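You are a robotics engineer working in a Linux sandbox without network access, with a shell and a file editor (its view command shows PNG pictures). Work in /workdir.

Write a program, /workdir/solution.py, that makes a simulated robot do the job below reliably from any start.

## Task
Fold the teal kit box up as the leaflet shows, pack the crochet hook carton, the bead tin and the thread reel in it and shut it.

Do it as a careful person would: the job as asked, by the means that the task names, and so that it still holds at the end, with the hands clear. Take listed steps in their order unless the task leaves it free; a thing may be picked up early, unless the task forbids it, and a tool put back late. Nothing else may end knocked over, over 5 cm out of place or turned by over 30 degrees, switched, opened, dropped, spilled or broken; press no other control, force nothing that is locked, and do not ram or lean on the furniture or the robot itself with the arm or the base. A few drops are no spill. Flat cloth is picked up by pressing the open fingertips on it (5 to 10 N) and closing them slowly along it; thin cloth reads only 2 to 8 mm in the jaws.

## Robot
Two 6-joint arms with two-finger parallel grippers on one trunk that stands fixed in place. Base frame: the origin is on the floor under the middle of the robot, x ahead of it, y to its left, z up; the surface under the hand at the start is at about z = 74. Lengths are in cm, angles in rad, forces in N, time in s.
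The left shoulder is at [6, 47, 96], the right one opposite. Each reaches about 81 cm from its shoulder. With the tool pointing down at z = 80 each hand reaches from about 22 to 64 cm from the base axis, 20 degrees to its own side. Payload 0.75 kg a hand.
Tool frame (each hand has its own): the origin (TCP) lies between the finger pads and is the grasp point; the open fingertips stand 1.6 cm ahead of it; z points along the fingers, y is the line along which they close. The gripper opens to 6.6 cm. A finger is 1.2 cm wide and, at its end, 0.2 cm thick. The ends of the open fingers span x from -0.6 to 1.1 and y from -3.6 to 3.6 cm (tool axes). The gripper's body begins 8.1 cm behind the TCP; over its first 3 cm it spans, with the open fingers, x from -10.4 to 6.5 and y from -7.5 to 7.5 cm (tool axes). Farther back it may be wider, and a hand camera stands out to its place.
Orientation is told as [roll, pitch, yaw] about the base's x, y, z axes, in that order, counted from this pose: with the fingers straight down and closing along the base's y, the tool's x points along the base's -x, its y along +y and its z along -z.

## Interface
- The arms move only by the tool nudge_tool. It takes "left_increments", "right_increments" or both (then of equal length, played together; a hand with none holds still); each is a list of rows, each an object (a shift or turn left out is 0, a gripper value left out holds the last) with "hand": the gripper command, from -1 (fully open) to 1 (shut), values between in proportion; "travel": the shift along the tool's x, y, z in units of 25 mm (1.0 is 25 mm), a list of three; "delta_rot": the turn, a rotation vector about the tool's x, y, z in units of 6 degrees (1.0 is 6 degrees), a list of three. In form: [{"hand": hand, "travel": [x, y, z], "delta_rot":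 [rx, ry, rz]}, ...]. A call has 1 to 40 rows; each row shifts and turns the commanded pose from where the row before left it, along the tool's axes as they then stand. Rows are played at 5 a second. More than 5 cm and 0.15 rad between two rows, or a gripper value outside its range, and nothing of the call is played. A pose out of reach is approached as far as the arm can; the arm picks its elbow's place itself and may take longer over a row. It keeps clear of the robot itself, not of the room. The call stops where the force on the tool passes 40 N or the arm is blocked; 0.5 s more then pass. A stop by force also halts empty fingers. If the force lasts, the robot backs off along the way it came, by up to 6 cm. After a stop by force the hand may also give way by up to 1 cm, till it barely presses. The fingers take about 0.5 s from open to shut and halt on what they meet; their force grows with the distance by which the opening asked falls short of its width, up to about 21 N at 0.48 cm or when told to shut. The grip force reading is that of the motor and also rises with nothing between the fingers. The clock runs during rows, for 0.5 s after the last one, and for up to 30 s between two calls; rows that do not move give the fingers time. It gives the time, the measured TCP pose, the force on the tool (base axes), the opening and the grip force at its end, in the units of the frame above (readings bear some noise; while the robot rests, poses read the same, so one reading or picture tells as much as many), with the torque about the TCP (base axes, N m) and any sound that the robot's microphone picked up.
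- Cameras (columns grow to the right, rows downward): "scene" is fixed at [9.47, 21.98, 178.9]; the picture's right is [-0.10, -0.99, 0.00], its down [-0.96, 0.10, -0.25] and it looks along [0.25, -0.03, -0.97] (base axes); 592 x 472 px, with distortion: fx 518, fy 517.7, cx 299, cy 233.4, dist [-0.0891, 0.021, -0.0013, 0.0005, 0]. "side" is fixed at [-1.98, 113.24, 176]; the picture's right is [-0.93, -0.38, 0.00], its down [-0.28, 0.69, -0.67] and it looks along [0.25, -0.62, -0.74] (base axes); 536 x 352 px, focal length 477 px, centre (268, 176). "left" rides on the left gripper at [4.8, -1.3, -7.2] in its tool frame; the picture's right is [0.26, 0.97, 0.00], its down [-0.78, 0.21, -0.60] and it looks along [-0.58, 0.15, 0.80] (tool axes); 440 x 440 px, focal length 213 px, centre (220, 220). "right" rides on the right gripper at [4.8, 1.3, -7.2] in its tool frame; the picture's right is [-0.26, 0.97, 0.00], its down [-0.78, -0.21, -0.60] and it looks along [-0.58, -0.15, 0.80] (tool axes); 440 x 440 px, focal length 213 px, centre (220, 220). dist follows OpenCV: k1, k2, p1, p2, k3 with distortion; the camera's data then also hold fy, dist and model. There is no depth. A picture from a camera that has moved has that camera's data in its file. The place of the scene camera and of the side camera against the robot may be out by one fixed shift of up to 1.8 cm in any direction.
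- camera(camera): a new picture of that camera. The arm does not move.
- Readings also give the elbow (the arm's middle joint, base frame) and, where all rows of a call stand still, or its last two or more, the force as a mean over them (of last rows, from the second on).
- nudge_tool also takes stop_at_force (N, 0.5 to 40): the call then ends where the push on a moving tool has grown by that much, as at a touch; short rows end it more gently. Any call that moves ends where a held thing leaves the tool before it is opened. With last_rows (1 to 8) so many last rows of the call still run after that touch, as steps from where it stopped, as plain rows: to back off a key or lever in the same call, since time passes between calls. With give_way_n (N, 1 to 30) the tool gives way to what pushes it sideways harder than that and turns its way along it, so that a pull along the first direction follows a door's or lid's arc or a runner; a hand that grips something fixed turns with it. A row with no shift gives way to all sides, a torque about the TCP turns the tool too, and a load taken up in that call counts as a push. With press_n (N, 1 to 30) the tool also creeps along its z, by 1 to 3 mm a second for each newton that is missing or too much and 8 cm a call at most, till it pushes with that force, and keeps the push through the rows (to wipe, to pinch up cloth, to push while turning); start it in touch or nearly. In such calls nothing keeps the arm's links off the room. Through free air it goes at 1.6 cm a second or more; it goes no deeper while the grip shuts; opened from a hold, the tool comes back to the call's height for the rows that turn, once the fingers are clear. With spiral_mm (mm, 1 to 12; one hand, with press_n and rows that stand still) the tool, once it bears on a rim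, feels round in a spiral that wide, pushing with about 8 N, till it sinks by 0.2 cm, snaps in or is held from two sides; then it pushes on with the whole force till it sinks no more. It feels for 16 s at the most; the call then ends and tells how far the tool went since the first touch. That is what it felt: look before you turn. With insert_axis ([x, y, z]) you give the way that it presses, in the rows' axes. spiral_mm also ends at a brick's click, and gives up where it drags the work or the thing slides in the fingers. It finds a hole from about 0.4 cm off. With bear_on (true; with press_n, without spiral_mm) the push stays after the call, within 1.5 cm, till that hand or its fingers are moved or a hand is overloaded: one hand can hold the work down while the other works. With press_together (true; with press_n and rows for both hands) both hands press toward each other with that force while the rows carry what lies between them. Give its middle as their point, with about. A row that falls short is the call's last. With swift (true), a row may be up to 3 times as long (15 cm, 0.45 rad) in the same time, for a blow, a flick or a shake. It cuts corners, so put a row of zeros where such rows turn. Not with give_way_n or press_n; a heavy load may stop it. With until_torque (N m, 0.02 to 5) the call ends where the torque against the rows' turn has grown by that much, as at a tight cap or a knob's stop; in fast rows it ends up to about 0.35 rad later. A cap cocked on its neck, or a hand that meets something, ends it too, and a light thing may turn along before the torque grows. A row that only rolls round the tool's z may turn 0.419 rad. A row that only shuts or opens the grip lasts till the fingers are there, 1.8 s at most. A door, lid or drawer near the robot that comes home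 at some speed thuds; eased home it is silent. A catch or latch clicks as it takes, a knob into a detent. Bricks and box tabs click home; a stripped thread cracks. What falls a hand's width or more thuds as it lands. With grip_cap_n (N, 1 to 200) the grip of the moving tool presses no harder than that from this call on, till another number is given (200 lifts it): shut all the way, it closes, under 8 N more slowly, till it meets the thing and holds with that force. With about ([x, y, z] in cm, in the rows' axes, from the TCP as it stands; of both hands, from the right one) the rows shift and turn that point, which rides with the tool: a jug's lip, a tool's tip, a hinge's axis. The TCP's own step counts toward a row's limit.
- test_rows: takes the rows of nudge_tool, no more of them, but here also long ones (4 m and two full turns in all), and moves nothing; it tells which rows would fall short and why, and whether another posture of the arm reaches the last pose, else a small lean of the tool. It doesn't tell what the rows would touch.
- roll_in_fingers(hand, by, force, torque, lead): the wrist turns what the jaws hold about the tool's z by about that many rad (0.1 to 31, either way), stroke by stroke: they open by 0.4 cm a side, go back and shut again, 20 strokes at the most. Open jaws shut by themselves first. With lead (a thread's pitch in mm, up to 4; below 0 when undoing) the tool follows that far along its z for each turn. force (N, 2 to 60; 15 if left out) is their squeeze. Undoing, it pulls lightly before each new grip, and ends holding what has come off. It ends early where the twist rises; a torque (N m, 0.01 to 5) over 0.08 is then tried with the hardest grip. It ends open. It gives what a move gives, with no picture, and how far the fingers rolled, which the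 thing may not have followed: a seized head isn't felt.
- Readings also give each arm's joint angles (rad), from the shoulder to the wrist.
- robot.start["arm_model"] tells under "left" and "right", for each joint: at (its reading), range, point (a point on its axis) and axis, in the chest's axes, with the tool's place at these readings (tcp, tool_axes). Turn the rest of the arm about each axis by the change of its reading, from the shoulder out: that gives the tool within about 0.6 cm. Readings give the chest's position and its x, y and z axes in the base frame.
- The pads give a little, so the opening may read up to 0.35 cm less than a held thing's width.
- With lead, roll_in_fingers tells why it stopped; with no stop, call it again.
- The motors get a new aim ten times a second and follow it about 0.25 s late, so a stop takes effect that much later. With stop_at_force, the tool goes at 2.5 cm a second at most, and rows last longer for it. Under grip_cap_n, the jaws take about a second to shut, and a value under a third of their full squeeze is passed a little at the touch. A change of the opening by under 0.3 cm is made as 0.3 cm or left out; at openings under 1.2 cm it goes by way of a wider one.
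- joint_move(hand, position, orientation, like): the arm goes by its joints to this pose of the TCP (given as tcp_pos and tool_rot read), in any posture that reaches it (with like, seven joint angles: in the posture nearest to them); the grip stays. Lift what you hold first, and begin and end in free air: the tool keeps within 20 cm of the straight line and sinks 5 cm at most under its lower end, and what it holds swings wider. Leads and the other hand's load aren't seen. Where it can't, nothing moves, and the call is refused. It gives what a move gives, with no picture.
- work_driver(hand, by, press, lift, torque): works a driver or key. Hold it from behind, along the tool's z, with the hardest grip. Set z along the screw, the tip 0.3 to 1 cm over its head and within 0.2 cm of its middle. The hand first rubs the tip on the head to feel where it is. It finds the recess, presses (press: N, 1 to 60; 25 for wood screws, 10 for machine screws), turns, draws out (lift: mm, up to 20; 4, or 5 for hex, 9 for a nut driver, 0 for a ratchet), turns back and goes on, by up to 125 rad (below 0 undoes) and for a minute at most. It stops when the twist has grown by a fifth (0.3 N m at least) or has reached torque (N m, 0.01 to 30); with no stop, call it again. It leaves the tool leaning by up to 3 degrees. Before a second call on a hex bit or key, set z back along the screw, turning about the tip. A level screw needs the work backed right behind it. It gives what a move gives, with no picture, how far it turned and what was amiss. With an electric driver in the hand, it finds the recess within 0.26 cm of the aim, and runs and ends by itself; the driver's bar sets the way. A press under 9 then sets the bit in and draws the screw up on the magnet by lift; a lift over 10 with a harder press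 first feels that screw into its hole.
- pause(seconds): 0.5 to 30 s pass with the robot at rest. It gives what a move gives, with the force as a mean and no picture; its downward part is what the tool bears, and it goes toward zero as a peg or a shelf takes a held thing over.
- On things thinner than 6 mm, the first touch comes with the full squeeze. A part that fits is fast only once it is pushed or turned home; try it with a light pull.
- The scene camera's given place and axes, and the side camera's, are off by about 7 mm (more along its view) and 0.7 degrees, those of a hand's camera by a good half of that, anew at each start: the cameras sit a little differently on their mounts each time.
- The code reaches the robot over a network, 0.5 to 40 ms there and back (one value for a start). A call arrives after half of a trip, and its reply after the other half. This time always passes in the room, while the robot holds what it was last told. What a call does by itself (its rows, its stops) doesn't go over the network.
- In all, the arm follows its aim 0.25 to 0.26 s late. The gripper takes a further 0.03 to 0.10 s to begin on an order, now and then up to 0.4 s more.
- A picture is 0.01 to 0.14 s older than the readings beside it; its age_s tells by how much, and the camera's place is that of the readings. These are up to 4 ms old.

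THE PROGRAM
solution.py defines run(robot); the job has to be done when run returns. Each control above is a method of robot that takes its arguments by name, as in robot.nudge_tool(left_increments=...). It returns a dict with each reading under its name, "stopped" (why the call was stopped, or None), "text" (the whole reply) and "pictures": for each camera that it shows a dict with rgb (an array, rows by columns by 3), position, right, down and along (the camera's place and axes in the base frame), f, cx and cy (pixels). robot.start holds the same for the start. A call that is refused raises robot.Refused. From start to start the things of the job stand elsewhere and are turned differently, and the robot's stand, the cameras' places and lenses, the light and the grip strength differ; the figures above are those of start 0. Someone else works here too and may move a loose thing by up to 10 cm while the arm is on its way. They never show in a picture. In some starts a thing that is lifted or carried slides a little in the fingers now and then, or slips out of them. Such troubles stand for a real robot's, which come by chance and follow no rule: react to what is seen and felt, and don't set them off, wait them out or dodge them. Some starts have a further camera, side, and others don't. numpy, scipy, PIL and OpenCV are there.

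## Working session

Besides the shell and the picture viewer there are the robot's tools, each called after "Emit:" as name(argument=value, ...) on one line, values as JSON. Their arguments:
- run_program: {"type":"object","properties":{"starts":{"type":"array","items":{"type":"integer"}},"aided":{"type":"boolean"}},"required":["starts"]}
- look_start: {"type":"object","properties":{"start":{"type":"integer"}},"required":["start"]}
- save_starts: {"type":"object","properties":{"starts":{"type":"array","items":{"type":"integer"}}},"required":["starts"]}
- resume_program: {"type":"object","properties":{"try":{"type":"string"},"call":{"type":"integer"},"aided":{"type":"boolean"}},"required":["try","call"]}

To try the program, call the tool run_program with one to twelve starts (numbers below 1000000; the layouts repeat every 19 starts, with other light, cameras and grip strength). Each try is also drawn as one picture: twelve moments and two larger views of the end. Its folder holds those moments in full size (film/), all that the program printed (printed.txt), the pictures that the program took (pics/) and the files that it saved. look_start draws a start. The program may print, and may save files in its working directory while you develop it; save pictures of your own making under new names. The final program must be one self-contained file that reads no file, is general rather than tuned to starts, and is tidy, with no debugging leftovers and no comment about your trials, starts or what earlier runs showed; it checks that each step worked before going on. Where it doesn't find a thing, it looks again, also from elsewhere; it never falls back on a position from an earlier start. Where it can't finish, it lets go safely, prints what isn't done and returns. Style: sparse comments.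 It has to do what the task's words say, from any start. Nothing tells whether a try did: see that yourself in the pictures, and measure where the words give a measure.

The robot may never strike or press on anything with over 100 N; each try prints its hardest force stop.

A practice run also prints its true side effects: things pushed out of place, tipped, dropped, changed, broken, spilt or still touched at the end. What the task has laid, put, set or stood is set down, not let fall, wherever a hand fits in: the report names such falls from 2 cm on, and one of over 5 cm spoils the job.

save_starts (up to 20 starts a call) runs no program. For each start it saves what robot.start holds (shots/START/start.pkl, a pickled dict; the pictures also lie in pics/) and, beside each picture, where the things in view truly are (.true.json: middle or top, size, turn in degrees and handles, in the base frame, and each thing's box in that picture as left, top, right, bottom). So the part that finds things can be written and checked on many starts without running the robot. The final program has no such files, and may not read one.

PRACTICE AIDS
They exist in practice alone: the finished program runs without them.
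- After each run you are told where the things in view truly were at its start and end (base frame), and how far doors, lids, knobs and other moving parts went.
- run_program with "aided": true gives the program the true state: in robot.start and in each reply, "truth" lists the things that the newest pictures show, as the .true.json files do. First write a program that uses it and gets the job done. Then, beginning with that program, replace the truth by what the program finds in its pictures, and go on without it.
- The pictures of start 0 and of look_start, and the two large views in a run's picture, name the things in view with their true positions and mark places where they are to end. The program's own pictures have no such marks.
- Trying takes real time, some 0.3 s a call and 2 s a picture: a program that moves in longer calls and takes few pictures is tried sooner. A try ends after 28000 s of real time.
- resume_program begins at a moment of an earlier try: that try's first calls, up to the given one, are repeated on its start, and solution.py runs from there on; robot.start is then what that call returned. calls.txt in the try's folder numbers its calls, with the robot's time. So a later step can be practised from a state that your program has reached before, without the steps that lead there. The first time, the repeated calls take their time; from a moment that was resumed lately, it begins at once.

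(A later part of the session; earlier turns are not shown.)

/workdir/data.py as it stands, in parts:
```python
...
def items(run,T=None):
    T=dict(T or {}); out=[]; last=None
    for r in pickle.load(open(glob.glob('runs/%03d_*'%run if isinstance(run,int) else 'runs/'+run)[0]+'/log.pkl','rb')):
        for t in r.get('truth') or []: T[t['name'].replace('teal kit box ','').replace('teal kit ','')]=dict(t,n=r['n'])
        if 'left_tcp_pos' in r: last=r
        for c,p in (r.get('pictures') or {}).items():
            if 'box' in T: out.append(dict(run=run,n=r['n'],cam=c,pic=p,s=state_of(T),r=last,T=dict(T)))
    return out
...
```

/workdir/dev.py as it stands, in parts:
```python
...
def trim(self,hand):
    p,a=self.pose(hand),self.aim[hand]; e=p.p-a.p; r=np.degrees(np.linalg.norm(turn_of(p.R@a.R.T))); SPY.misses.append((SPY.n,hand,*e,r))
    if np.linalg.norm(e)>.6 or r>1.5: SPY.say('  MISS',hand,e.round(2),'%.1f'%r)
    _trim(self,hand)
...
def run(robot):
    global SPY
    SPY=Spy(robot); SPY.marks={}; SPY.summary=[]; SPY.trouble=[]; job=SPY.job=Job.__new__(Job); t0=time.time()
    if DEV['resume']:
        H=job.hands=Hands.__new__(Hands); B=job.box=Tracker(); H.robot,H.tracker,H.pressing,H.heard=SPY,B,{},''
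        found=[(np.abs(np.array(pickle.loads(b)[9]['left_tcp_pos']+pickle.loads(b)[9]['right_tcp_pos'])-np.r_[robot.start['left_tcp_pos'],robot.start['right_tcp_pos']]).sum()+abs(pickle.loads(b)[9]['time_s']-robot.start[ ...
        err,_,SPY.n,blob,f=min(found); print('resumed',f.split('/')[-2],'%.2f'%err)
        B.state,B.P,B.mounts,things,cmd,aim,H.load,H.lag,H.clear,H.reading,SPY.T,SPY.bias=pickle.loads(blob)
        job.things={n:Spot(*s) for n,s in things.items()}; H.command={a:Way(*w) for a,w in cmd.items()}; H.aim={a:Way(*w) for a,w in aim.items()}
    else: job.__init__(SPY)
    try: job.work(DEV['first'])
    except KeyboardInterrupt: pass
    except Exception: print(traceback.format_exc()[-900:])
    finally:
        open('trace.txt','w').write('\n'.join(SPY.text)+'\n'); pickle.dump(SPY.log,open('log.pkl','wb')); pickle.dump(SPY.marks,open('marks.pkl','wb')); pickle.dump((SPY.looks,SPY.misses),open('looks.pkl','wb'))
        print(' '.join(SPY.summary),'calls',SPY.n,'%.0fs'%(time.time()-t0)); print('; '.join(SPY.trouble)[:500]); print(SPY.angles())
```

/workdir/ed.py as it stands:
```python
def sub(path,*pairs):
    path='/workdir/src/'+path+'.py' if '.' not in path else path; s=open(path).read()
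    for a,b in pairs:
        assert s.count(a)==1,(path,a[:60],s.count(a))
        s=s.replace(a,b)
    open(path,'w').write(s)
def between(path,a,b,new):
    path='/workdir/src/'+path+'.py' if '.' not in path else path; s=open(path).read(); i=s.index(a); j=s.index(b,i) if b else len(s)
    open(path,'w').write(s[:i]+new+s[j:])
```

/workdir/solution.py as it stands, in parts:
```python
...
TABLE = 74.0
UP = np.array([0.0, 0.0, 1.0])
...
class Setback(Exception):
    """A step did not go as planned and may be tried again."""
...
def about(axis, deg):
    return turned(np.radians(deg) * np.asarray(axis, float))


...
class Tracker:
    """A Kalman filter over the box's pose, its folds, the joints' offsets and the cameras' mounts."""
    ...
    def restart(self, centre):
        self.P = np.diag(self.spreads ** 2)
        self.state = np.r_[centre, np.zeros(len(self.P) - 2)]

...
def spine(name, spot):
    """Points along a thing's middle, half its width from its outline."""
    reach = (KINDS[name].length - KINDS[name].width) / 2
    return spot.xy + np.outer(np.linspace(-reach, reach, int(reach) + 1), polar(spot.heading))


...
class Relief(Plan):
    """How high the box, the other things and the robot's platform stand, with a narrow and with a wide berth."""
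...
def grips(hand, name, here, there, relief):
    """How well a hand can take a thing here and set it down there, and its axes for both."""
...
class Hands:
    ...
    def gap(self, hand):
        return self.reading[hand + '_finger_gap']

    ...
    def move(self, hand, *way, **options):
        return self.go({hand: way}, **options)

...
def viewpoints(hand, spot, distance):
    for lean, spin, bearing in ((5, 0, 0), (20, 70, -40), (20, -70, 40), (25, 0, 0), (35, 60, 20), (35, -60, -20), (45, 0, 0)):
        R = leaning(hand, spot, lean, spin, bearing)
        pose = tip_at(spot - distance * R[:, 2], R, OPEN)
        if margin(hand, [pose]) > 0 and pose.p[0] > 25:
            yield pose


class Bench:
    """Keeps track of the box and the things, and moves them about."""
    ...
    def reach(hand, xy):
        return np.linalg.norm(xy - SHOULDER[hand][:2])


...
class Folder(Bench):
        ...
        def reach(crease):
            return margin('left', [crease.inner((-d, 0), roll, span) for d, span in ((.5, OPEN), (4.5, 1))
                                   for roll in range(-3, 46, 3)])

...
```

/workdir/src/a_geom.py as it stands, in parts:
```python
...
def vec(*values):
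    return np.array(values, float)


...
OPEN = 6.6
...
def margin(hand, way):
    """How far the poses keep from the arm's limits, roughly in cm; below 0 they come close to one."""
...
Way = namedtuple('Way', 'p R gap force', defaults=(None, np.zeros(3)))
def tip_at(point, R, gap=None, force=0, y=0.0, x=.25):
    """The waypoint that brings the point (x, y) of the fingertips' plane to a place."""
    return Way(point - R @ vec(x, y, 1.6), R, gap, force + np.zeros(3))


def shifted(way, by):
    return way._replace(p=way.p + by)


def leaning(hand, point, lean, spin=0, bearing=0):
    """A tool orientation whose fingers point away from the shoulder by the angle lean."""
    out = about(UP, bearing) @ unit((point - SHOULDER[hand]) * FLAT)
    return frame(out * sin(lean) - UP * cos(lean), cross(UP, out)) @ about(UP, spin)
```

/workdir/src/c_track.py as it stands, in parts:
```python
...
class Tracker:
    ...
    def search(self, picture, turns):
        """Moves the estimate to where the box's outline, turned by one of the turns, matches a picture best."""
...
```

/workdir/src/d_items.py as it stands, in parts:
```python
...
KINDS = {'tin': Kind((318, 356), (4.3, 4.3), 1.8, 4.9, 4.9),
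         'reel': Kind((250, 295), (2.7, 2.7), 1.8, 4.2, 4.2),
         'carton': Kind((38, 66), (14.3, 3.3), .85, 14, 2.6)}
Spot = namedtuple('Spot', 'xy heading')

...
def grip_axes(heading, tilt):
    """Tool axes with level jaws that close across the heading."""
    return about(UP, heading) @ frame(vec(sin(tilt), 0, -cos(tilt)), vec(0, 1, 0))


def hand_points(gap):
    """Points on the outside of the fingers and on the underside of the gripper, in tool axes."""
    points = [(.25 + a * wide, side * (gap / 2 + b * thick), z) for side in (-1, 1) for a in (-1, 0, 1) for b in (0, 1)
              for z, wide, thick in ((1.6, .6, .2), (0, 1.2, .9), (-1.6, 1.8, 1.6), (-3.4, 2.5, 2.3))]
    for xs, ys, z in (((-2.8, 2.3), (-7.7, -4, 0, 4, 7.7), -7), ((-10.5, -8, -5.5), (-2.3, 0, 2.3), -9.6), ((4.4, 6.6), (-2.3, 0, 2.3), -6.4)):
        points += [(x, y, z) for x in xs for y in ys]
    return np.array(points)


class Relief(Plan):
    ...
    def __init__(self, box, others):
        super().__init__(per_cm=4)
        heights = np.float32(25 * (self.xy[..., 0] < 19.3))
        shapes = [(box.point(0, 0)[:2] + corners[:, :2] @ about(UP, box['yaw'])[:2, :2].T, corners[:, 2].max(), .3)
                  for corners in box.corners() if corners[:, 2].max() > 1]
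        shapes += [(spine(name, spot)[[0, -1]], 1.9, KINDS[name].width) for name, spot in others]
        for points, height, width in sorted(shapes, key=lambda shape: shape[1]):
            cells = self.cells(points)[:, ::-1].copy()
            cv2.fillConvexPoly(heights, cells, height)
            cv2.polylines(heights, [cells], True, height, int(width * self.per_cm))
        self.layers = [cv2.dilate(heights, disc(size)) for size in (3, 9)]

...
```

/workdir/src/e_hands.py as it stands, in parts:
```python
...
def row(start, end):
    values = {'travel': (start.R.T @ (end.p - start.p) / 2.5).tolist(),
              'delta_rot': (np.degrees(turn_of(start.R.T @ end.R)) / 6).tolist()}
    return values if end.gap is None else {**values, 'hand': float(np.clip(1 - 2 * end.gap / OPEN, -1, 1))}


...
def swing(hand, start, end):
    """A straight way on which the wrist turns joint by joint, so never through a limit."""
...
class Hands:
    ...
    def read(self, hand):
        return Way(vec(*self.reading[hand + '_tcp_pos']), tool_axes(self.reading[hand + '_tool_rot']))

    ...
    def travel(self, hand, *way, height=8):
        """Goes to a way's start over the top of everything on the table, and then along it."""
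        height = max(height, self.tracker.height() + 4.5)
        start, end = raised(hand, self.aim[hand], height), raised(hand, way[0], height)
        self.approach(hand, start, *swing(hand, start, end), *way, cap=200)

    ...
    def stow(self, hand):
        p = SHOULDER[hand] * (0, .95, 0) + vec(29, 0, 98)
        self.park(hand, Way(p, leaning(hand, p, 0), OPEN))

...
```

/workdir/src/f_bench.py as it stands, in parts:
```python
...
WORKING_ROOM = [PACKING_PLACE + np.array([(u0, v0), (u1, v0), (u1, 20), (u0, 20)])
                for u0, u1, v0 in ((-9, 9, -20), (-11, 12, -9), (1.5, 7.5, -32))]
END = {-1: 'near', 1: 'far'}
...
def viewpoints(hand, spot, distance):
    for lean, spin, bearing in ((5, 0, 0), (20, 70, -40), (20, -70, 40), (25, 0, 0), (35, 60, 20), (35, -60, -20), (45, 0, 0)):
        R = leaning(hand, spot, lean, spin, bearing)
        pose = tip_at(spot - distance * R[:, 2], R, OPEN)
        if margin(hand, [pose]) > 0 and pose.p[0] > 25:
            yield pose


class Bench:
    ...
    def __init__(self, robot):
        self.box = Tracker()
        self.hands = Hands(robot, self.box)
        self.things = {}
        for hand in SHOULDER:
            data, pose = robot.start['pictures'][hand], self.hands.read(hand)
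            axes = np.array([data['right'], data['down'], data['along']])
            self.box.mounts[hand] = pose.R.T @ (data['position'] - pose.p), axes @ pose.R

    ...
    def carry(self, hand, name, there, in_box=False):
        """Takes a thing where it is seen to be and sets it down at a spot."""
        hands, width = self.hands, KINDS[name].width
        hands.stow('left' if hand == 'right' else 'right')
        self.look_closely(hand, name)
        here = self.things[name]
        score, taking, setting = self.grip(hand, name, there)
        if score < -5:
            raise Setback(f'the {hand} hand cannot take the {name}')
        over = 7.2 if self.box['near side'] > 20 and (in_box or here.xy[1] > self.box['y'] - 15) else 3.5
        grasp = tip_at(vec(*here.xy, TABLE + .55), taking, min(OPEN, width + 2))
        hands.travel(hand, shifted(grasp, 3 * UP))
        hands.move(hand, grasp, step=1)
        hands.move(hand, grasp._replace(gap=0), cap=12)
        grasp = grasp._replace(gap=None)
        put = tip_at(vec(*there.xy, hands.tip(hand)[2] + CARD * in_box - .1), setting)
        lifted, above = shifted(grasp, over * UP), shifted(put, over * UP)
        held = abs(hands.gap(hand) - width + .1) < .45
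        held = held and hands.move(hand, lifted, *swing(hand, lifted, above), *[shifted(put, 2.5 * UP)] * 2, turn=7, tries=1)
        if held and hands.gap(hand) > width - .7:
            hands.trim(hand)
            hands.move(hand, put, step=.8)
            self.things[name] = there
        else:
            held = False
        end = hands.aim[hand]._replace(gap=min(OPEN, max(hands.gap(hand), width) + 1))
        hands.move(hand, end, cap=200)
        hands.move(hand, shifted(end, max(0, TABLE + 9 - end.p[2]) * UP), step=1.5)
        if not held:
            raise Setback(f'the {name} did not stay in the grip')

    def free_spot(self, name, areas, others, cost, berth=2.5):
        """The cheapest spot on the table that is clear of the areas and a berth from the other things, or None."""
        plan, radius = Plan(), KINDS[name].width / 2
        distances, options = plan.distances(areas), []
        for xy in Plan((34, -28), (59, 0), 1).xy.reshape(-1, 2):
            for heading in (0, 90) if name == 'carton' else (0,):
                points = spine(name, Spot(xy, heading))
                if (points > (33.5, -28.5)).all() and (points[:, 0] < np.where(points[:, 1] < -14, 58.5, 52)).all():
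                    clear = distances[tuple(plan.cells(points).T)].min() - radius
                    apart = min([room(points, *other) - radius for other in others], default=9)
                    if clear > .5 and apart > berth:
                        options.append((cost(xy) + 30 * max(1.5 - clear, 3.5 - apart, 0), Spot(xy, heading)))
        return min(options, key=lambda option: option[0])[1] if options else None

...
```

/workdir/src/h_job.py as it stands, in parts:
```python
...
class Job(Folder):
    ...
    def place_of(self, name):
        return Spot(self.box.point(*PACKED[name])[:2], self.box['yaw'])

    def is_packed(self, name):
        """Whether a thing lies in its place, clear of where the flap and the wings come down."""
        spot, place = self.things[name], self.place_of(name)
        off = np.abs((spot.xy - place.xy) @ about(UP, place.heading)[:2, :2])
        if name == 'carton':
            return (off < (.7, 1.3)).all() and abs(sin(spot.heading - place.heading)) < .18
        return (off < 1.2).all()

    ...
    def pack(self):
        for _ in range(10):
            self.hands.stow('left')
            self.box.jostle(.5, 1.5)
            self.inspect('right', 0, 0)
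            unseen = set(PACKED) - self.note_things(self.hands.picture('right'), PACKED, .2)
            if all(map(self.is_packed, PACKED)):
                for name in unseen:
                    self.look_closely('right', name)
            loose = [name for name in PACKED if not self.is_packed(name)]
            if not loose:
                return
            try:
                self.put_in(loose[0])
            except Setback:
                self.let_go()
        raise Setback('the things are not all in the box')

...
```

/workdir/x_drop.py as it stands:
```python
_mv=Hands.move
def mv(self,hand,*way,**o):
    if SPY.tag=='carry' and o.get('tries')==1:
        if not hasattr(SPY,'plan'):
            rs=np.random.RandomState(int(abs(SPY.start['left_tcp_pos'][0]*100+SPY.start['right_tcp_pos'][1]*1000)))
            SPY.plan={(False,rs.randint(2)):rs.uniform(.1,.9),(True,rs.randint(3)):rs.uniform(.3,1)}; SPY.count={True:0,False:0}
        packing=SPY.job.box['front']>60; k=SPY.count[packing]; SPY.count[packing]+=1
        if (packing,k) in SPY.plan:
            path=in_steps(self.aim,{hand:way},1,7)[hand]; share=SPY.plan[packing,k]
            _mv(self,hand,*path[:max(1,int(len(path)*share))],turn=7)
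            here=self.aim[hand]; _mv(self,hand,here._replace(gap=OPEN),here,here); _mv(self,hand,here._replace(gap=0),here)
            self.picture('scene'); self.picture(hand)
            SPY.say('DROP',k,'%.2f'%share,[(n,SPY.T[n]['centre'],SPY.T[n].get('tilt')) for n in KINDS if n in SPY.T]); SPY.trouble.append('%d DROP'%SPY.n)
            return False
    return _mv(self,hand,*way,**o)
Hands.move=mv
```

```bash
cd /workdir && cat mk.py | head -40; cat > x_body.py <<'E'
def work(self,first=0):
    H=self.hands; rs=np.random.RandomState(3); out=[]
    for hand in ('right','left'):
        sg=1 if hand=='right' else -1
        p=vec(36,-12*sg,92); H.travel(hand,Way(p,leaning(hand,p,0),OPEN))
        n=0
        while n<(500 if hand=='right' else 200):
            tip=vec(rs.uniform(20,31),sg*rs.uniform(-30,12),rs.choice([74.5,74.5,rs.uniform(75,92)]))
            R=grip_axes(rs.uniform(0,360),rs.uniform(-50,50)); w=tip_at(tip,R,OPEN); top=shifted(w,vec(6,0,max(6,90-tip[2])))
            if margin(hand,[w,top])<0: continue
            n+=1; a=H.read(hand); way=swing(hand,a,top)+[shifted(w,vec(6,0,0)*k) for k in np.linspace(1,0,13)]
            rows=[row(x,y) for x,y in zip([a]+way,way)]
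            try: r=SPY.r.test_rows(**{hand+'_increments':rows}); t=r['text']
            except SPY.Refused as e: t='REF '+str(e)
            out.append((hand,[(x.p,x.R) for x in way],t))
            if n<5: print(len(rows),t[:400])
        H.stow(hand)
    pickle.dump(out,open('body.pkl','wb'))
Job.work=work
E
./mk.py extra=x_body.py
```

```text
#!/usr/bin/env python3
"""./mk.py final | ./mk.py [last=K] [resume=RUN first=K] [extra=file.py]"""
import sys,glob,pickle
src=''.join(open(f).read().rstrip('\n')+'\n\n\n' for f in sorted(glob.glob('/workdir/src/[a-z]_*.py'))).rstrip('\n')+'\n'
if sys.argv[1:]!=['final']:
    o=dict(a.split('=') for a in sys.argv[1:]); extra=open(o.pop('extra')).read() if 'extra' in o else ''
    o={k:int(v) if v.isdigit() and k!='resume' else v for k,v in o.items()}
    src+=open('/workdir/dev.py').read().replace('#OPTS','DEV.update(%r)'%o)+extra
    if 'resume' in o: print('resume at',[(f.split('/')[-2],pickle.load(open(f,'rb')).get(o['first'],[None])[0]) for f in sorted(glob.glob('/workdir/runs/%s/marks.pkl'%o['resume']))])
compile(src,'solution.py','exec'); open('/workdir/solution.py','w').write(src); print(src.count('\n'),'lines')
1938 lines
```

Emit:
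run_program(starts=[0], aided=true)

```text
start 0: the program ran to its end; ended at 24 s after 704 calls; force stops 0; side effects: none; picture: runs/067_start0/film.png
truly, at the start (base frame, cm): teal kit box middle [35.4, 33.7, 74.1], turned 17.0 degrees; crochet hook carton middle [38.2, -11.5, 74.8], turned -20.0 degrees; teal kit box inside top [35.3, 33.8, 74.2], turned 17.0 degrees; bead tin middle [29.8, -0.2, 74.9], turned -77.0 degrees; thread reel middle [52.9, 10.4, 74.9], turned -125.0 degrees; teal kit box front wall middle [38.7, 23.0, 74.1], turned to -0.0 degrees (shut 90.0, open 0.0); teal kit box wall top middle [39.6, 20.2, 74.1], turned to -0.0 degrees (shut 90.0, open 0.0); teal kit box inner wall middle [40.4, 17.5, 74.1], turned to -0.0 degrees (shut 90.0, open 0.0); teal kit box right front ear middle [49.4, 26.4, 74.1], turned to -0.0 degrees (shut 90.0, open 0.0); teal kit box right side middle [46.2, 37.1, 74.1], turned to -0.0 degrees (shut 90.0, open 0.0); teal kit box left front ear middle [27.9, 19.7, 74.1], turned to -0.0 degrees (shut 90.0, open 0.0); teal kit box left side middle [24.6, 30.3, 74.1], turned to -0.0 degrees (shut 90.0, open 0.0); teal kit box back wall middle [32.0, 44.4, 74.1], turned to -0.0 degrees (shut 90.0, open 0.0); teal kit box right back ear middle [42.8, 47.7, 74.1], turned to 0.0 degrees (shut 90.0, open 0.0); teal kit box left back ear middle [21.3, 40.9, 74.1], turned to 0.0 degrees (shut 90.0, open 0.0); kit box leaflet middle [64.5, 41.1, 87.3], turned -90.0 degrees
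truly, at the end (base frame, cm): teal kit box middle [35.4, 33.7, 74.1], turned 17.0 degrees; crochet hook carton middle [38.2, -11.5, 74.8], turned -20.0 degrees; teal kit box inside top [35.3, 33.8, 74.2], turned 17.0 degrees; bead tin middle [29.8, -0.2, 74.9], turned -77.0 degrees; thread reel middle [52.9, 10.4, 74.9], turned -125.0 degrees; teal kit box back wall middle [32.0, 44.4, 74.1], turned to -0.0 degrees (shut 90.0, open 0.0); teal kit box left back ear middle [21.3, 40.9, 74.1], turned to 0.0 degrees (shut 90.0, open 0.0); teal kit box lid middle [28.8, 54.7, 74.1], turned to 0.0 degrees (shut 90.0, open 0.0); teal kit box left lid wing middle [18.8, 51.9, 74.1], turned to 0.0 degrees (shut 90.0, open 0.0); teal kit box right back ear middle [42.8, 47.7, 74.1], turned to 0.0 degrees (shut 90.0, open 0.0); teal kit box left side middle [24.6, 30.3, 74.1], turned to -0.0 degrees (shut 90.0, open 0.0); teal kit box right lid wing middle [38.6, 58.1, 74.1], turned to 0.0 degrees (shut 90.0, open 0.0); teal kit box right side middle [46.2, 37.1, 74.1], turned to -0.0 degrees (shut 90.0, open 0.0); small bead cup middle [44.0, -58.5, 75.3], turned -90.0 degrees; teal kit box lid flap middle [25.7, 64.6, 74.1], turned to 0.0 degrees (shut 90.0, open 0.0); teal kit box front wall middle [38.7, 23.0, 74.1], turned to -0.0 degrees (shut 90.0, open 0.0)
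truly, parts that move: teal kit box front wall turns from 90 (shut) to 0 (open) degrees: -0 at the start, -0 to -0 on the way, -0 at the end; teal kit box wall top turns from 90 (shut) to 0 (open) degrees: -0 at the start, -0 to -0 on the way, -0 at the end; teal kit box inner wall turns from 90 (shut) to 0 (open) degrees: -0 at the start, -0 to -0 on the way, -0 at the end; teal kit box right front ear turns from 90 (shut) to 0 (open) degrees: -0 at the start, -0 to -0 on the way, -0 at the end; teal kit box right side turns from 90 (shut) to 0 (open) degrees: -0 at the start, -0 to -0 on the way, -0 at the end; teal kit box left front ear turns from 90 (shut) to 0 (open) degrees: -0 at the start, -0 to -0 on the way, -0 at the end; teal kit box left side turns from 90 (shut) to 0 (open) degrees: -0 at the start, -0 to -0 on the way, -0 at the end; teal kit box back wall turns from 90 (shut) to 0 (open) degrees: -0 at the start, -0 to -0 on the way, -0 at the end
22 every row is in reach
17 right hand would fall short: row 5, 6, 7, 8, 9, 10, 11, 12, 13, 14, 15, 16, 17 (row 5: the arm would meet the robot's body; short by 3.9 cm and 0.0 rad; no clear posture reaches the last pose from here)
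16 right hand would fall short: row 14, 15, 16 (row 14: the arm would meet the robot's body; short by 0.7 cm and 0.0 rad; no clear posture reaches the last pose from here; it does with the tool turned by [-0.07, 0.227, -0.122] rad about the base axes)
21 every row is in reach
18 every row is in reach
15 every row is in reach
18 every row is in reach
20 every row is in reach
 calls 4 101s

 box [35.4, 33.7, 74.1] 17.0 t0
```

```bash
cd /workdir && cat > t_x.py <<'E'
import pickle,re,numpy as np
from scipy.optimize import differential_evolution
D=pickle.load(open('runs/067_start0/body.pkl','rb')); X=[];Y=[]
for hand,way,t in D:
    if t.startswith('REF'): continue
    m=re.search(r'fall short: row ([\d, ]+)',t); bad=[int(x) for x in m[1].replace(',',' ').split()] if m else []
    if bad and 'body' not in t: continue
    n=len(way)
    for k in range(n-13,n):
        if bad and k+1>bad[0]+0: break
        X.append(way[k]); Y.append(k+1 in bad)
P=np.array([p for p,R in X]); Rs=np.array([R for p,R in X]); Y=np.array(Y); print(len(Y),Y.sum(),sum(t.startswith('REF') for *_,t in D))
def dist(v):
    top=v[0]; out=[]
    for x,z,r in np.reshape(v[1:],(-1,3)):
        c=P+Rs@np.array([x,0,z]); out.append(np.hypot(np.maximum(c[:,0]-19.3,0),np.maximum(c[:,2]-top,0))-r)
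    return np.min(out,0)
def loss(v):
    d=dist(v); return (np.maximum(d[Y]+.05,0).sum()*5+np.maximum(.05-d[~Y],0).sum())
for nb in (1,2,3):
    r=differential_evolution(loss,[(78,100)]+[(-8,8),(-22,2),(0,10)]*nb,seed=1,maxiter=250,tol=1e-4,polish=False)
    d=dist(r.x); print(nb,r.fun.round(1),r.x.round(1),'worst',d[Y].max().round(2),d[~Y].min().round(2))
E
python3 t_x.py 2>&1 | cut -c1-200 | head
```

```text
7928 185 0
1 444.8 [79.6 -1.5 -9.2  7.1] worst 3.76 -2.38
2 218.1 [78.9 -0.2 -6.7  5.7 -8.  -7.8  3. ] worst 3.34 -1.74
3 176.5 [79.  -8.  -7.9  2.9 -0.1 -1.   2.9 -0.1 -6.8  5.7] worst 3.03 -1.63
```

```bash
cd /workdir && cat >> t_x.py <<'E'
E
cat > t_y.py <<'E'
exec(open('t_x.py').read().split('def dist')[0])
import matplotlib
E
python3 -c "import matplotlib" 2>&1 | tail -1; cat > t_y.py <<'E'
exec(open('t_x.py').read().split('def dist')[0])
def dist(v):
    edge,top=v[:2]; out=[]
    for x,y,z,r in np.reshape(v[2:],(-1,4)):
      for s in (1,-1):
        c=P+Rs@np.array([x,s*y,z]); out.append(np.hypot(np.maximum(c[:,0]-edge,0),np.maximum(c[:,2]-top,0))-r)
    return np.min(out,0)
def loss(v):
    d=dist(v); return (np.maximum(d[Y]+.05,0).sum()*5+np.maximum(.05-d[~Y],0).sum())
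for nb in (2,3,4):
    r=differential_evolution(loss,[(19,19.6),(76,90)]+[(-11,8),(0,8),(-22,2),(0,7)]*nb,seed=1,maxiter=400,popsize=10,tol=1e-4,polish=False)
    d=dist(r.x); print(nb,r.fun.round(1),r.x.round(1).tolist(),'worst',d[Y].max().round(2),d[~Y].min().round(2))
E
python3 t_y.py 2>&1 | cut -c1-250 | head
```

```text
ModuleNotFoundError: No module named 'matplotlib'
7928 185 0
2 82.8 [19.6, 90.0, -6.8, 1.0, -15.9, 0.1, 0.9, 5.7, -9.9, 0.1] worst 1.77 -0.05
3 32.3 [19.6, 88.7, 3.0, 1.4, -10.3, 0.1, -7.1, 1.2, -14.7, 0.1, 0.0, 5.3, -7.9, 0.1] worst 0.26 -0.05
4 33.8 [19.6, 88.5, 0.0, 5.5, -7.6, 0.1, -7.4, 0.9, -14.5, 0.1, 3.1, 1.2, -10.2, 0.0, 0.3, 2.7, -20.6, 0.6] worst 0.15 -0.16
```

```bash
cd /workdir && cp -r src old/src_066 && cat > t_ed.py <<'E'
from ed import sub
sub('src/d_items.py',
("Spot = namedtuple('Spot', 'xy heading')","THICKNESS = 1.75\nSpot = namedtuple('Spot', 'xy heading')"),
("""    for xs, ys, z in (((-2.8, 2.3), (-7.7, -4, 0, 4, 7.7), -7), ((-10.5, -8, -5.5), (-2.3, 0, 2.3), -9.6), ((4.4, 6.6), (-2.3, 0, 2.3), -6.4)):
""","""    for xs, ys, z in (((-2.8, 2.3), (-7.7, -4, 0, 4, 7.7), -7), ((-10.5, -8, -5.5), (-2.3, 0, 2.3), -9.6),
                      ((4.4, 6.6), (-2.3, 0, 2.3), -6.4), ((-8, 4), (-2.3, 2.3), -15)):
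"""),
("np.float32(25 * (self.xy[..., 0] < 19.3))","np.float32(16 * (self.xy[..., 0] < 19.6))"))
sub('src/f_bench.py',
("(-11, 12, -9), (1.5, 7.5, -32))]","(-20, 12, -9), (0, 12.5, -13.5), (1.5, 7.5, -32))]"),
("pose.p[0] > 25:","pose.p[0] > 21.5:"),
("(35, -60, -20), (45, 0, 0)):","(35, -60, -20), (45, 0, 0),\n                                (25, 0, 60)):"),
("""        hands, width = self.hands, KINDS[name].width
        hands.stow""","""        hands, width = self.hands, KINDS[name].width
        self.set_down.discard(name)
        hands.stow"""),
("""        held = abs(hands.gap(hand) - width + .1) < .45
        held = held and hands.move(hand, lifted, *swing(hand, lifted, above), *[shifted(put, 2.5 * UP)] * 2, turn=7, tries=1)
        if held and hands.gap(hand) > width - .7:
            hands.trim(hand)
            hands.move(hand, put, step=.8)
            self.things[name] = there
        else:
            held = False
        end = hands.aim[hand]._replace(gap=min(OPEN, max(hands.gap(hand), width) + 1))
        hands.move(hand, end, cap=200)
        hands.move(hand, shifted(end, max(0, TABLE + 9 - end.p[2]) * UP), step=1.5)
        if not held:
            raise Setback(f'the {name} did not stay in the grip')
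""","""        gripped = hands.gap(hand)
        held = any(abs(gripped - across + .1) < .45 for across in (width, THICKNESS))
        held = held and hands.move(hand, lifted, *swing(hand, lifted, above), *[shifted(put, 2.5 * UP)] * 2, turn=7, tries=1)
        if held and hands.gap(hand) > gripped - .6:
            hands.trim(hand)
            hands.move(hand, put, step=.8)
            self.things[name] = there
        held = held and hands.gap(hand) > gripped - .6
        end = hands.aim[hand]._replace(gap=min(OPEN, max(hands.gap(hand), width) + 1))
        hands.move(hand, end, cap=200)
        hands.move(hand, shifted(end, max(0, TABLE + 9 - end.p[2]) * UP), step=1.5)
        if not held:
            raise Setback(f'the {name} did not stay in the grip')
        self.set_down.add(name)
"""),
("        self.things = {}\n","        self.things, self.set_down = {}, set()\n"))
sub('src/h_job.py',
("""        \"\"\"Whether a thing lies in its place, clear of where the flap and the wings come down.\"\"\"
        spot, place = self.things[name], self.place_of(name)
        off = np.abs((spot.xy - place.xy) @ about(UP, place.heading)[:2, :2])
""","""        \"\"\"Whether a thing was set down in its place, clear of where the flap and the wings come down.\"\"\"
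        spot, place = self.things[name], self.place_of(name)
        off = np.abs((spot.xy - place.xy) @ about(UP, place.heading)[:2, :2])
        if name not in self.set_down:
            return False
"""),
("for _ in range(10):\n            self.hands.stow('left')","for _ in range(6):\n            self.hands.stow('left')"))
sub('dev.py',("job.things={n:Spot(*s) for n,s in things.items()};","job.things={n:Spot(*s) for n,s in things.items()}; job.set_down=set(job.things);"))
E
PYTHONPATH=. python3 t_ed.py && ./mk.py && (for k in 0 1 2 3 4 5 6 7 8 9 10 11 12 13 14 15 16 17 18; do echo $k; done | xargs -P 6 -I{} sh -c 'mkdir -p /tmp/m{} && cd /tmp/m{} && cp /workdir/solution.py . && ln -sfn /workdir/shots shots && ln -sfn /workdir/runs runs && PYTHONPATH=/workdir python3 /workdir/mock.py {} > out.txt 2>&1'); for k in 0 1 2 3 4 5 6 7 8 9 10 11 12 13 14 15 16 17 18; do cat /tmp/m$k/out.txt | grep -v "^$" | cut -c1-330 | head -4; done; nproc
```

```text
1926 lines
Traceback (most recent call last):
  File "/workdir/mock.py", line 2, in <module>
    import sys,runpy,pickle,numpy as np,data
  File "/workdir/data.py", line 1, in <module>
Traceback (most recent call last):
  File "/workdir/mock.py", line 2, in <module>
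    import sys,runpy,pickle,numpy as np,data
  File "/workdir/data.py", line 1, in <module>
Traceback (most recent call last):
  File "/workdir/mock.py", line 2, in <module>
    import sys,runpy,pickle,numpy as np,data
  File "/workdir/data.py", line 1, in <module>
Traceback (most recent call last):
  File "/workdir/mock.py", line 2, in <module>
    import sys,runpy,pickle,numpy as np,data
  File "/workdir/data.py", line 1, in <module>
Traceback (most recent call last):
  File "/workdir/mock.py", line 2, in <module>
    import sys,runpy,pickle,numpy as np,data
  File "/workdir/data.py", line 1, in <module>
Traceback (most recent call last):
  File "/workdir/mock.py", line 2, in <module>
    import sys,runpy,pickle,numpy as np,data
  File "/workdir/data.py", line 1, in <module>
Traceback (most recent call last):
  File "/workdir/mock.py", line 2, in <module>
    import sys,runpy,pickle,numpy as np,data
  File "/workdir/data.py", line 1, in <module>
Traceback (most recent call last):
  File "/workdir/mock.py", line 2, in <module>
    import sys,runpy,pickle,numpy as np,data
  File "/workdir/data.py", line 1, in <module>
Traceback (most recent call last):
  File "/workdir/mock.py", line 2, in <module>
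    import sys,runpy,pickle,numpy as np,data
  File "/workdir/data.py", line 1, in <module>
Traceback (most recent call last):
  File "/workdir/mock.py", line 2, in <module>
    import sys,runpy,pickle,numpy as np,data
  File "/workdir/data.py", line 1, in <module>
Traceback (most recent call last):
  File "/workdir/mock.py", line 2, in <module>
    import sys,runpy,pickle,numpy as np,data
  File "/workdir/data.py", line 1, in <module>
Traceback (most recent call last):
  File "/workdir/mock.py", line 2, in <module>
    import sys,runpy,pickle,numpy as np,data
  File "/workdir/data.py", line 1, in <module>
Traceback (most recent call last):
  File "/workdir/mock.py", line 2, in <module>
    import sys,runpy,pickle,numpy as np,data
  File "/workdir/data.py", line 1, in <module>
Traceback (most recent call last):
  File "/workdir/mock.py", line 2, in <module>
    import sys,runpy,pickle,numpy as np,data
  File "/workdir/data.py", line 1, in <module>
Traceback (most recent call last):
  File "/workdir/mock.py", line 2, in <module>
    import sys,runpy,pickle,numpy as np,data
  File "/workdir/data.py", line 1, in <module>
Traceback (most recent call last):
  File "/workdir/mock.py", line 2, in <module>
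    import sys,runpy,pickle,numpy as np,data
  File "/workdir/data.py", line 1, in <module>
Traceback (most recent call last):
  File "/workdir/mock.py", line 2, in <module>
    import sys,runpy,pickle,numpy as np,data
  File "/workdir/data.py", line 1, in <module>
Traceback (most recent call last):
  File "/workdir/mock.py", line 2, in <module>
    import sys,runpy,pickle,numpy as np,data
  File "/workdir/data.py", line 1, in <module>
Traceback (most recent call last):
  File "/workdir/mock.py", line 2, in <module>
    import sys,runpy,pickle,numpy as np,data
  File "/workdir/data.py", line 1, in <module>
2
```

```bash
cd /workdir && (timeout 550 python3 mock.py 0 1 2 3 4 5 6 7 8 9 > /tmp/a.txt 2>&1 & timeout 550 python3 mock.py 10 11 12 13 14 15 16 17 18 > /tmp/b.txt 2>&1; wait); cat /tmp/a.txt /tmp/b.txt | grep -v "^$" | grep -v "^ *box\|^0@" | cut -c1-330 | head -70; rm -f log.pkl marks.pkl trace.txt looks.pkl
```

```text
== start 0
rc(38 -12)>(54 -20)s0.0t0 rt(30 -0)>(34 -26)s0.1t0 lr(53 10)>(34 -1)s0.0t10 rr(34 -1)>(49 -28)s0.1t0 0@0 1@34 2@73 3@151 4@162 5@165 6@196 7@241 8@257 9@356 10@398 11@415 12@459 calls 469 6s
== start 1
rc(33 -21)>(54 -21)s0.1t0 rt(35 -11)>(35 -26)s0.1t0 rr(45 -8)>(49 -28)s0.1t0 0@0 1@36 2@64 3@141 4@152 5@155 6@186 7@231 8@247 9@346 10@388 11@405 12@449 calls 459 6s
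== start 2
rc(49 -27)>(53 -22)s0.1t0 rt(43 -17)>(36 -26)s0.1t0 0@0 1@36 2@55 3@131 4@142 5@145 6@176 7@221 8@237 9@336 10@378 11@395 12@439 calls 449 5s
== start 3
rc(36 -20)>(54 -20)s0.1t0 rt(30 -11)>(34 -26)s0.1t0 rc(54 -20)>(58 -22)s-0.0t10 rr(38 -9)>(51 -22)s0.1t0 0@0 1@36 2@73 3@151 4@162 5@165 6@196 7@241 8@257 9@356 10@398 11@415 12@459 calls 469 6s
== start 4
rc(40 -15)>(54 -20)s0.1t0 rt(33 -1)>(34 -26)s0.1t0 rr(47 -2)>(49 -28)s-0.1t20 0@0 1@36 2@64 3@148 4@159 5@162 6@193 7@238 8@254 9@353 10@395 11@412 12@456 calls 466 6s
== start 5
rt(34 -22)>(50 -25)s0.1t0 rr(56 -17)>(34 -25)s0.0t10 rc(41 -34)>(58 -22)s-0.0t10 0@0 1@37 2@69 3@145 4@156 5@159 6@190 7@235 8@251 9@350 10@392 11@409 12@453 calls 463 6s
== start 6
rc(40 -19)>(54 -20)s0.1t0 rt(29 -2)>(34 -26)s0.1t0 rc(54 -20)>(58 -22)s-0.0t10 rr(39 -5)>(51 -22)s0.1t0 0@0 1@36 2@73 3@151 4@162 5@165 6@196 7@241 8@257 9@356 10@398 11@415 12@459 calls 469 6s
== start 7
rc(50 -17)>(54 -20)s0.1t0 rt(37 -11)>(36 -26)s0.1t0 rr(51 -6)>(49 -28)s-0.1t20 0@0 1@34 2@62 3@137 4@148 5@151 6@182 7@227 8@243 9@342 10@384 11@401 12@445 calls 455 6s
== start 8
rc(45 -15)>(54 -20)s0.1t0 rt(29 -9)>(34 -26)s0.1t0 rr(33 -1)>(49 -28)s0.1t0 0@0 1@34 2@62 3@137 4@148 5@151 6@182 7@227 8@243 9@342 10@384 11@401 12@445 calls 455 6s
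== start 9
rc(39 -11)>(54 -20)s0.1t0 rt(39 -2)>(36 -26)s0.1t0 lr(54 -0)>(34 -1)s-0.2t40 rr(34 -1)>(49 -28)s0.1t0 0@0 1@36 2@75 3@159 4@170 5@173 6@204 7@249 8@265 9@364 10@406 11@423 12@467 calls 477 6s
== start 10
rc(46 -18)>(54 -20)s0.1t0 rt(31 -8)>(34 -26)s0.1t0 rr(50 -5)>(49 -28)s-0.1t20 0@0 1@36 2@64 3@148 4@159 5@162 6@193 7@238 8@254 9@353 10@395 11@412 12@456 calls 466 6s
== start 11
rc(45 -16)>(54 -20)s0.1t0 rt(25 -7)>(34 -26)s-0.1t20 rc(54 -20)>(58 -22)s-0.0t10 rr(40 -7)>(51 -22)s0.1t0 0@0 1@35 2@72 3@156 4@167 5@170 6@201 7@246 8@262 9@361 10@403 11@420 12@464 calls 474 6s
== start 12
rc(38 -15)>(54 -20)s0.1t0 rt(33 -7)>(34 -26)s0.1t0 rc(54 -20)>(58 -22)s-0.0t10 rr(40 -7)>(51 -22)s0.1t0 0@0 1@36 2@73 3@151 4@162 5@165 6@196 7@241 8@257 9@356 10@398 11@415 12@459 calls 469 6s
== start 13
rc(42 -16)>(54 -20)s0.1t0 rt(32 -7)>(34 -26)s0.1t0 rr(52 -4)>(49 -28)s-0.1t20 0@0 1@36 2@64 3@141 4@152 5@155 6@186 7@231 8@247 9@346 10@388 11@405 12@449 calls 459 6s
== start 14
rc(45 -18)>(54 -20)s0.1t0 rt(27 -6)>(34 -26)s0.0t10 rr(50 -8)>(49 -28)s0.0t10 0@0 1@36 2@64 3@141 4@153 5@156 6@187 7@232 8@248 9@347 10@389 11@406 12@450 calls 460 6s
== start 15
rc(43 -19)>(54 -20)s0.1t0 rt(30 0)>(34 -26)s0.1t0 rc(54 -20)>(58 -22)s-0.0t10 rr(39 -8)>(51 -22)s0.1t0 0@0 1@37 2@74 3@158 4@169 5@172 6@203 7@248 8@264 9@363 10@405 11@422 12@466 calls 476 6s
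== start 16
rc(39 -12)>(54 -20)s0.1t0 rt(31 -2)>(34 -26)s0.1t0 0@0 1@36 2@55 3@139 4@150 5@153 6@184 7@229 8@245 9@344 10@386 11@403 12@447 calls 457 6s
== start 17
rc(42 -21)>(54 -21)s0.1t0 rt(31 -11)>(34 -26)s0.1t0 rr(40 -3)>(49 -28)s0.1t0 0@0 1@39 2@67 3@144 4@155 5@158 6@189 7@234 8@250 9@349 10@391 11@408 12@452 calls 462 6s
== start 18
rc(33 -16)>(54 -20)s0.1t0 rt(30 -5)>(34 -26)s0.1t0 rc(54 -20)>(58 -22)s-0.0t10 rr(44 -12)>(51 -22)s0.1t0 0@0 1@35 2@72 3@149 4@161 5@164 6@195 7@240 8@256 9@355 10@397 11@414 12@458 calls 468 5s
```

```bash
cd /workdir && cat > t_x.py <<'E'
import runpy,numpy as np
g=runpy.run_path('solution.py')['run'].__globals__; globals().update({k:v for k,v in g.items() if not k.startswith('__')})
B=Tracker(); B.restart(vec(40,60)); rel=Relief(B,[])
for name,head in (('tin',0),('carton',0),('carton',60),('carton',120)):
    print(name,head)
    for x in (22,23,24,26,28,60,64,68):
        o=''
        for y in range(-38,13,6):
            here=Spot(vec(x,y),head); hand='right' if Bench.reach('right',here.xy)<=66.5 or Bench.reach('left',here.xy)>Bench.reach('right',here.xy) else 'left'
            if name=='carton' and spine(name,here)[:,0].min()<21: o+='       -    '; continue
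            s,R,_=grips(hand,name,here,Spot(vec(50,-22) if hand=='right' else vec(34,-1),90),rel)
            o+=' %s%5.1f t%2.0f v%d'%(hand[0],s,np.degrees(np.arccos(-R[2,2])),len(list(viewpoints(hand,vec(x,y,75),12))))
        print(x,o)
E
python3 t_x.py 2>&1 | cut -c1-160 | head -50
```

```text
tin 0
22  r -0.6 t30 v1 r -0.6 t30 v1 r -0.6 t40 v2 r -0.3 t40 v3 r -0.3 t40 v3 r -0.3 t40 v4 r -0.3 t40 v4 r -0.7 t40 v4 r -1.9 t10 v3
23  r -0.2 t30 v2 r -0.2 t30 v3 r -0.2 t30 v3 r -0.2 t30 v4 r -0.2 t30 v4 r -0.2 t30 v4 r -0.2 t30 v4 r -0.2 t30 v4 r -1.9 t10 v3
24  r -0.1 t20 v3 r -0.1 t20 v3 r -0.1 t20 v3 r -0.1 t20 v4 r -0.1 t20 v4 r -0.1 t20 v5 r -0.1 t20 v5 r -0.2 t30 v5 r -0.3 t40 v4
26  r  0.0 t10 v4 r  0.0 t10 v5 r  0.0 t10 v5 r  0.0 t10 v6 r  0.0 t10 v6 r  0.0 t10 v6 r  0.0 t10 v6 r -0.0 t10 v6 r -0.2 t30 v5
28  r  0.1 t 0 v6 r  0.1 t 0 v6 r  0.1 t 0 v6 r  0.1 t 0 v6 r  0.1 t 0 v7 r  0.1 t 0 v7 r  0.1 t 0 v7 r  0.1 t 0 v7 r -0.1 t20 v6
60  r  0.1 t 0 v7 r  0.1 t 0 v7 r  0.0 t10 v7 r -0.1 t20 v6 r -0.1 t20 v5 r -0.2 t30 v3 r -0.3 t40 v3 l -0.2 t40 v3 l -0.2 t30 v3
64  r  0.0 t10 v6 r  0.0 t10 v6 r -0.1 t20 v6 r -0.2 t30 v5 r -0.2 t30 v3 r -0.2 t40 v3 r -4.3 t40 v2 l -2.3 t40 v2 l -0.2 t40 v3
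68  r -0.1 t20 v5 r -0.2 t30 v5 r -0.2 t30 v3 r -0.3 t40 v3 r -0.3 t40 v3 r -4.2 t40 v2 r -9.4 t 0 v1 l -9.4 t 0 v0 l -2.3 t40 v2
carton 0
22        -           -           -           -           -           -           -           -           -    
23        -           -           -           -           -           -           -           -           -    
24        -           -           -           -           -           -           -           -           -    
26        -           -           -           -           -           -           -           -           -    
28  r  0.1 t 0 v6 r  0.1 t 0 v6 r  0.1 t 0 v6 r  0.1 t 0 v6 r  0.1 t 0 v7 r  0.0 t 0 v7 r  0.0 t 0 v7 r  0.0 t 0 v7 r -3.2 t40 v6
60  r  0.1 t 0 v7 r  0.1 t 0 v7 r -0.0 t10 v7 r -0.1 t20 v6 r -0.2 t30 v5 r -0.3 t40 v3 r -9.4 t 0 v3 l -2.7 t40 v3 l -0.3 t40 v3
64  r -0.0 t10 v6 r -0.1 t10 v6 r -0.1 t20 v6 r -0.2 t30 v5 r -0.3 t40 v3 r -2.8 t40 v3 r -9.4 t 0 v2 l -9.4 t 0 v2 l -1.4 t40 v3
68  r -0.1 t20 v5 r -0.2 t30 v5 r -0.2 t30 v3 r -0.3 t40 v3 r -2.2 t40 v3 r -9.4 t 0 v2 r -9.4 t 0 v1 l -9.4 t 0 v0 l -9.4 t 0 v2
carton 60
22        -           -           -           -           -           -           -           -           -    
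23        -           -           -           -           -           -           -           -           -    
24  r -1.9 t10 v3 r -1.8 t 0 v3 r -1.8 t 0 v3 r -1.8 t 0 v4 r -1.8 t 0 v4 r -1.8 t 0 v5 r -1.8 t 0 v5 r -1.8 t 0 v5 r -1.9 t10 v4
26  r -0.6 t30 v4 r -0.6 t30 v5 r -0.6 t30 v5 r -0.6 t30 v6 r -0.6 t30 v6 r -0.6 t30 v6 r -1.8 t 0 v6 r -1.8 t 0 v6 r -2.0 t20 v5
28  r -0.0 t10 v6 r -0.0 t10 v6 r -0.0 t10 v6 r -0.0 t10 v6 r -0.0 t10 v7 r -0.0 t10 v7 r -0.0 t10 v7 r -0.3 t 0 v7 r -2.0 t20 v6
60  r  0.1 t 0 v7 r  0.1 t 0 v7 r -0.0 t10 v7 r -0.1 t20 v6 r -0.2 t30 v5 r -0.3 t40 v3 r -1.3 t40 v3 l -9.4 t 0 v3 l -9.5 t 0 v3
64  r -0.1 t10 v6 r -0.1 t20 v6 r -0.1 t20 v6 r -0.2 t30 v5 r -0.3 t40 v3 r -1.6 t40 v3 r -9.4 t 0 v2 l -9.5 t 0 v2 l -9.5 t 0 v3
68  r -0.2 t30 v5 r -0.3 t40 v5 r -0.3 t40 v3 r -0.9 t40 v3 r -2.9 t40 v3 r -9.4 t 0 v2 r -9.4 t 0 v1 l -9.5 t 0 v0 l -9.5 t 0 v2
carton 120
22        -           -           -           -           -           -           -           -           -    
23        -           -           -           -           -           -           -           -           -    
24  r -2.0 t10 v3 r -1.9 t 0 v3 r -1.9 t 0 v3 r -1.9 t 0 v4 r -1.8 t 0 v4 r -1.8 t 0 v5 r -1.8 t 0 v5 r -1.8 t 0 v5 r -2.0 t20 v4
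26  r -0.6 t30 v4 r -0.3 t40 v5 r -0.3 t40 v5 r -0.3 t40 v6 r -0.3 t40 v6 r -0.3 t40 v6 r -0.3 t40 v6 r -0.3 t40 v6 r -0.3 t40 v5
28  r -0.0 t10 v6 r -0.1 t10 v6 r -0.1 t10 v6 r -0.1 t10 v6 r -0.1 t10 v7 r -0.1 t10 v7 r -0.1 t10 v7 r -0.1 t10 v7 r -0.2 t30 v6
60  r  0.0 t 0 v7 r  0.0 t 0 v7 r -0.8 t30 v7 r -9.5 t 0 v6 r -9.5 t 0 v5 r -9.5 t 0 v3 r -9.5 t 0 v3 l -0.3 t40 v3 l -0.2 t30 v3
64  r -0.1 t20 v6 r -1.5 t40 v6 r -9.5 t 0 v6 r -9.5 t 0 v5 r -9.5 t 0 v3 r -9.5 t 0 v3 r -9.5 t 0 v2 l -4.4 t40 v2 l -0.7 t40 v3
68  r -2.8 t40 v5 r -9.5 t 0 v5 r -9.5 t 0 v3 r -9.5 t 0 v3 r -9.5 t 0 v3 r -9.5 t 0 v2 r -9.5 t 0 v1 l -9.4 t 0 v0 l -9.4 t 0 v2
```

```bash
cd /workdir && cat > t_ed.py <<'E'
from ed import sub
sub('src/f_bench.py',
("if (points > (33.5, -28.5)).all() and","if (points - radius > (31, -31.1)).all() and"))
E
PYTHONPATH=. python3 t_ed.py && ./mk.py last=4 && (timeout 550 python3 mock.py 0 1 2 3 4 5 6 7 8 9 > /tmp/a.txt 2>&1 & timeout 550 python3 mock.py 10 11 12 13 14 15 16 17 18 > /tmp/b.txt 2>&1; wait); cat /tmp/a.txt /tmp/b.txt | grep -v "^$" | grep -v "^ *box\|^0@\|^==" | sed 's/0@0.*//' | cut -c1-330 | head -70; rm -f log.pkl marks.pkl trace.txt looks.pkl
```

```text
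1926 lines
rc(38 -12)>(51 -24)s0.0t0 rt(30 -0)>(34 -26)s0.1t0 lr(53 10)>(34 -1)s0.0t10 rr(34 -1)>(58 -24)s0.0t10 
rc(33 -21)>(51 -24)s0.1t0 rt(35 -11)>(35 -26)s0.1t0 rr(45 -8)>(58 -24)s0.0t10 
rc(49 -27)>(51 -24)s0.1t0 rt(43 -17)>(36 -26)s0.1t0 rr(60 -14)>(58 -24)s-0.1t20 
rc(36 -20)>(51 -24)s0.1t0 rt(30 -11)>(34 -26)s0.1t0 rr(38 -9)>(58 -24)s0.0t10 
rc(40 -15)>(51 -24)s0.1t0 rt(33 -1)>(34 -26)s0.1t0 rr(47 -2)>(58 -24)s-0.1t20 
rc(41 -34)>(50 -24)s0.1t0 rt(34 -22)>(34 -26)s0.1t0 
rc(40 -19)>(51 -24)s0.1t0 rt(29 -2)>(34 -26)s0.1t0 rr(39 -5)>(58 -24)s0.0t10 
rc(50 -17)>(54 -20)s0.1t0 rt(37 -11)>(36 -26)s0.1t0 rr(51 -6)>(49 -28)s-0.1t20 
rc(45 -15)>(54 -20)s0.1t0 rt(29 -9)>(34 -26)s0.1t0 rr(33 -1)>(49 -28)s0.1t0 
rc(39 -11)>(54 -20)s0.1t0 rt(39 -2)>(36 -26)s0.1t0 lr(54 -0)>(34 -1)s-0.2t40 rr(34 -1)>(49 -28)s0.1t0 
rc(46 -18)>(51 -24)s0.1t0 rt(31 -8)>(34 -26)s0.1t0 rr(50 -5)>(58 -24)s-0.1t20 
rc(45 -16)>(54 -20)s0.1t0 rt(25 -7)>(34 -26)s-0.1t20 rc(54 -20)>(58 -24)s-0.0t10 rr(40 -7)>(51 -22)s0.1t0 
rc(38 -15)>(51 -24)s0.1t0 rt(33 -7)>(34 -26)s0.1t0 rr(40 -7)>(58 -24)s0.0t10 
rc(42 -16)>(51 -24)s0.1t0 rt(32 -7)>(34 -26)s0.1t0 rr(52 -4)>(58 -24)s-0.1t20 
rc(45 -18)>(51 -24)s0.1t0 rt(27 -6)>(34 -26)s0.0t10 rr(50 -8)>(58 -24)s0.0t10 
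rc(43 -19)>(51 -24)s0.1t0 rt(30 0)>(34 -26)s0.1t0 rr(39 -8)>(58 -24)s0.0t10 
rc(39 -12)>(54 -20)s0.1t0 rt(31 -2)>(34 -26)s0.1t0 
rc(42 -21)>(51 -24)s0.1t0 rt(31 -11)>(34 -26)s0.1t0 rr(40 -3)>(58 -24)s0.0t10 
rc(33 -16)>(51 -24)s0.1t0 rt(30 -5)>(34 -26)s0.1t0 rr(44 -12)>(58 -24)s0.0t10 
```

```bash
cd /workdir && ./mk.py extra=x_drop.py
```

```text
1942 lines
```

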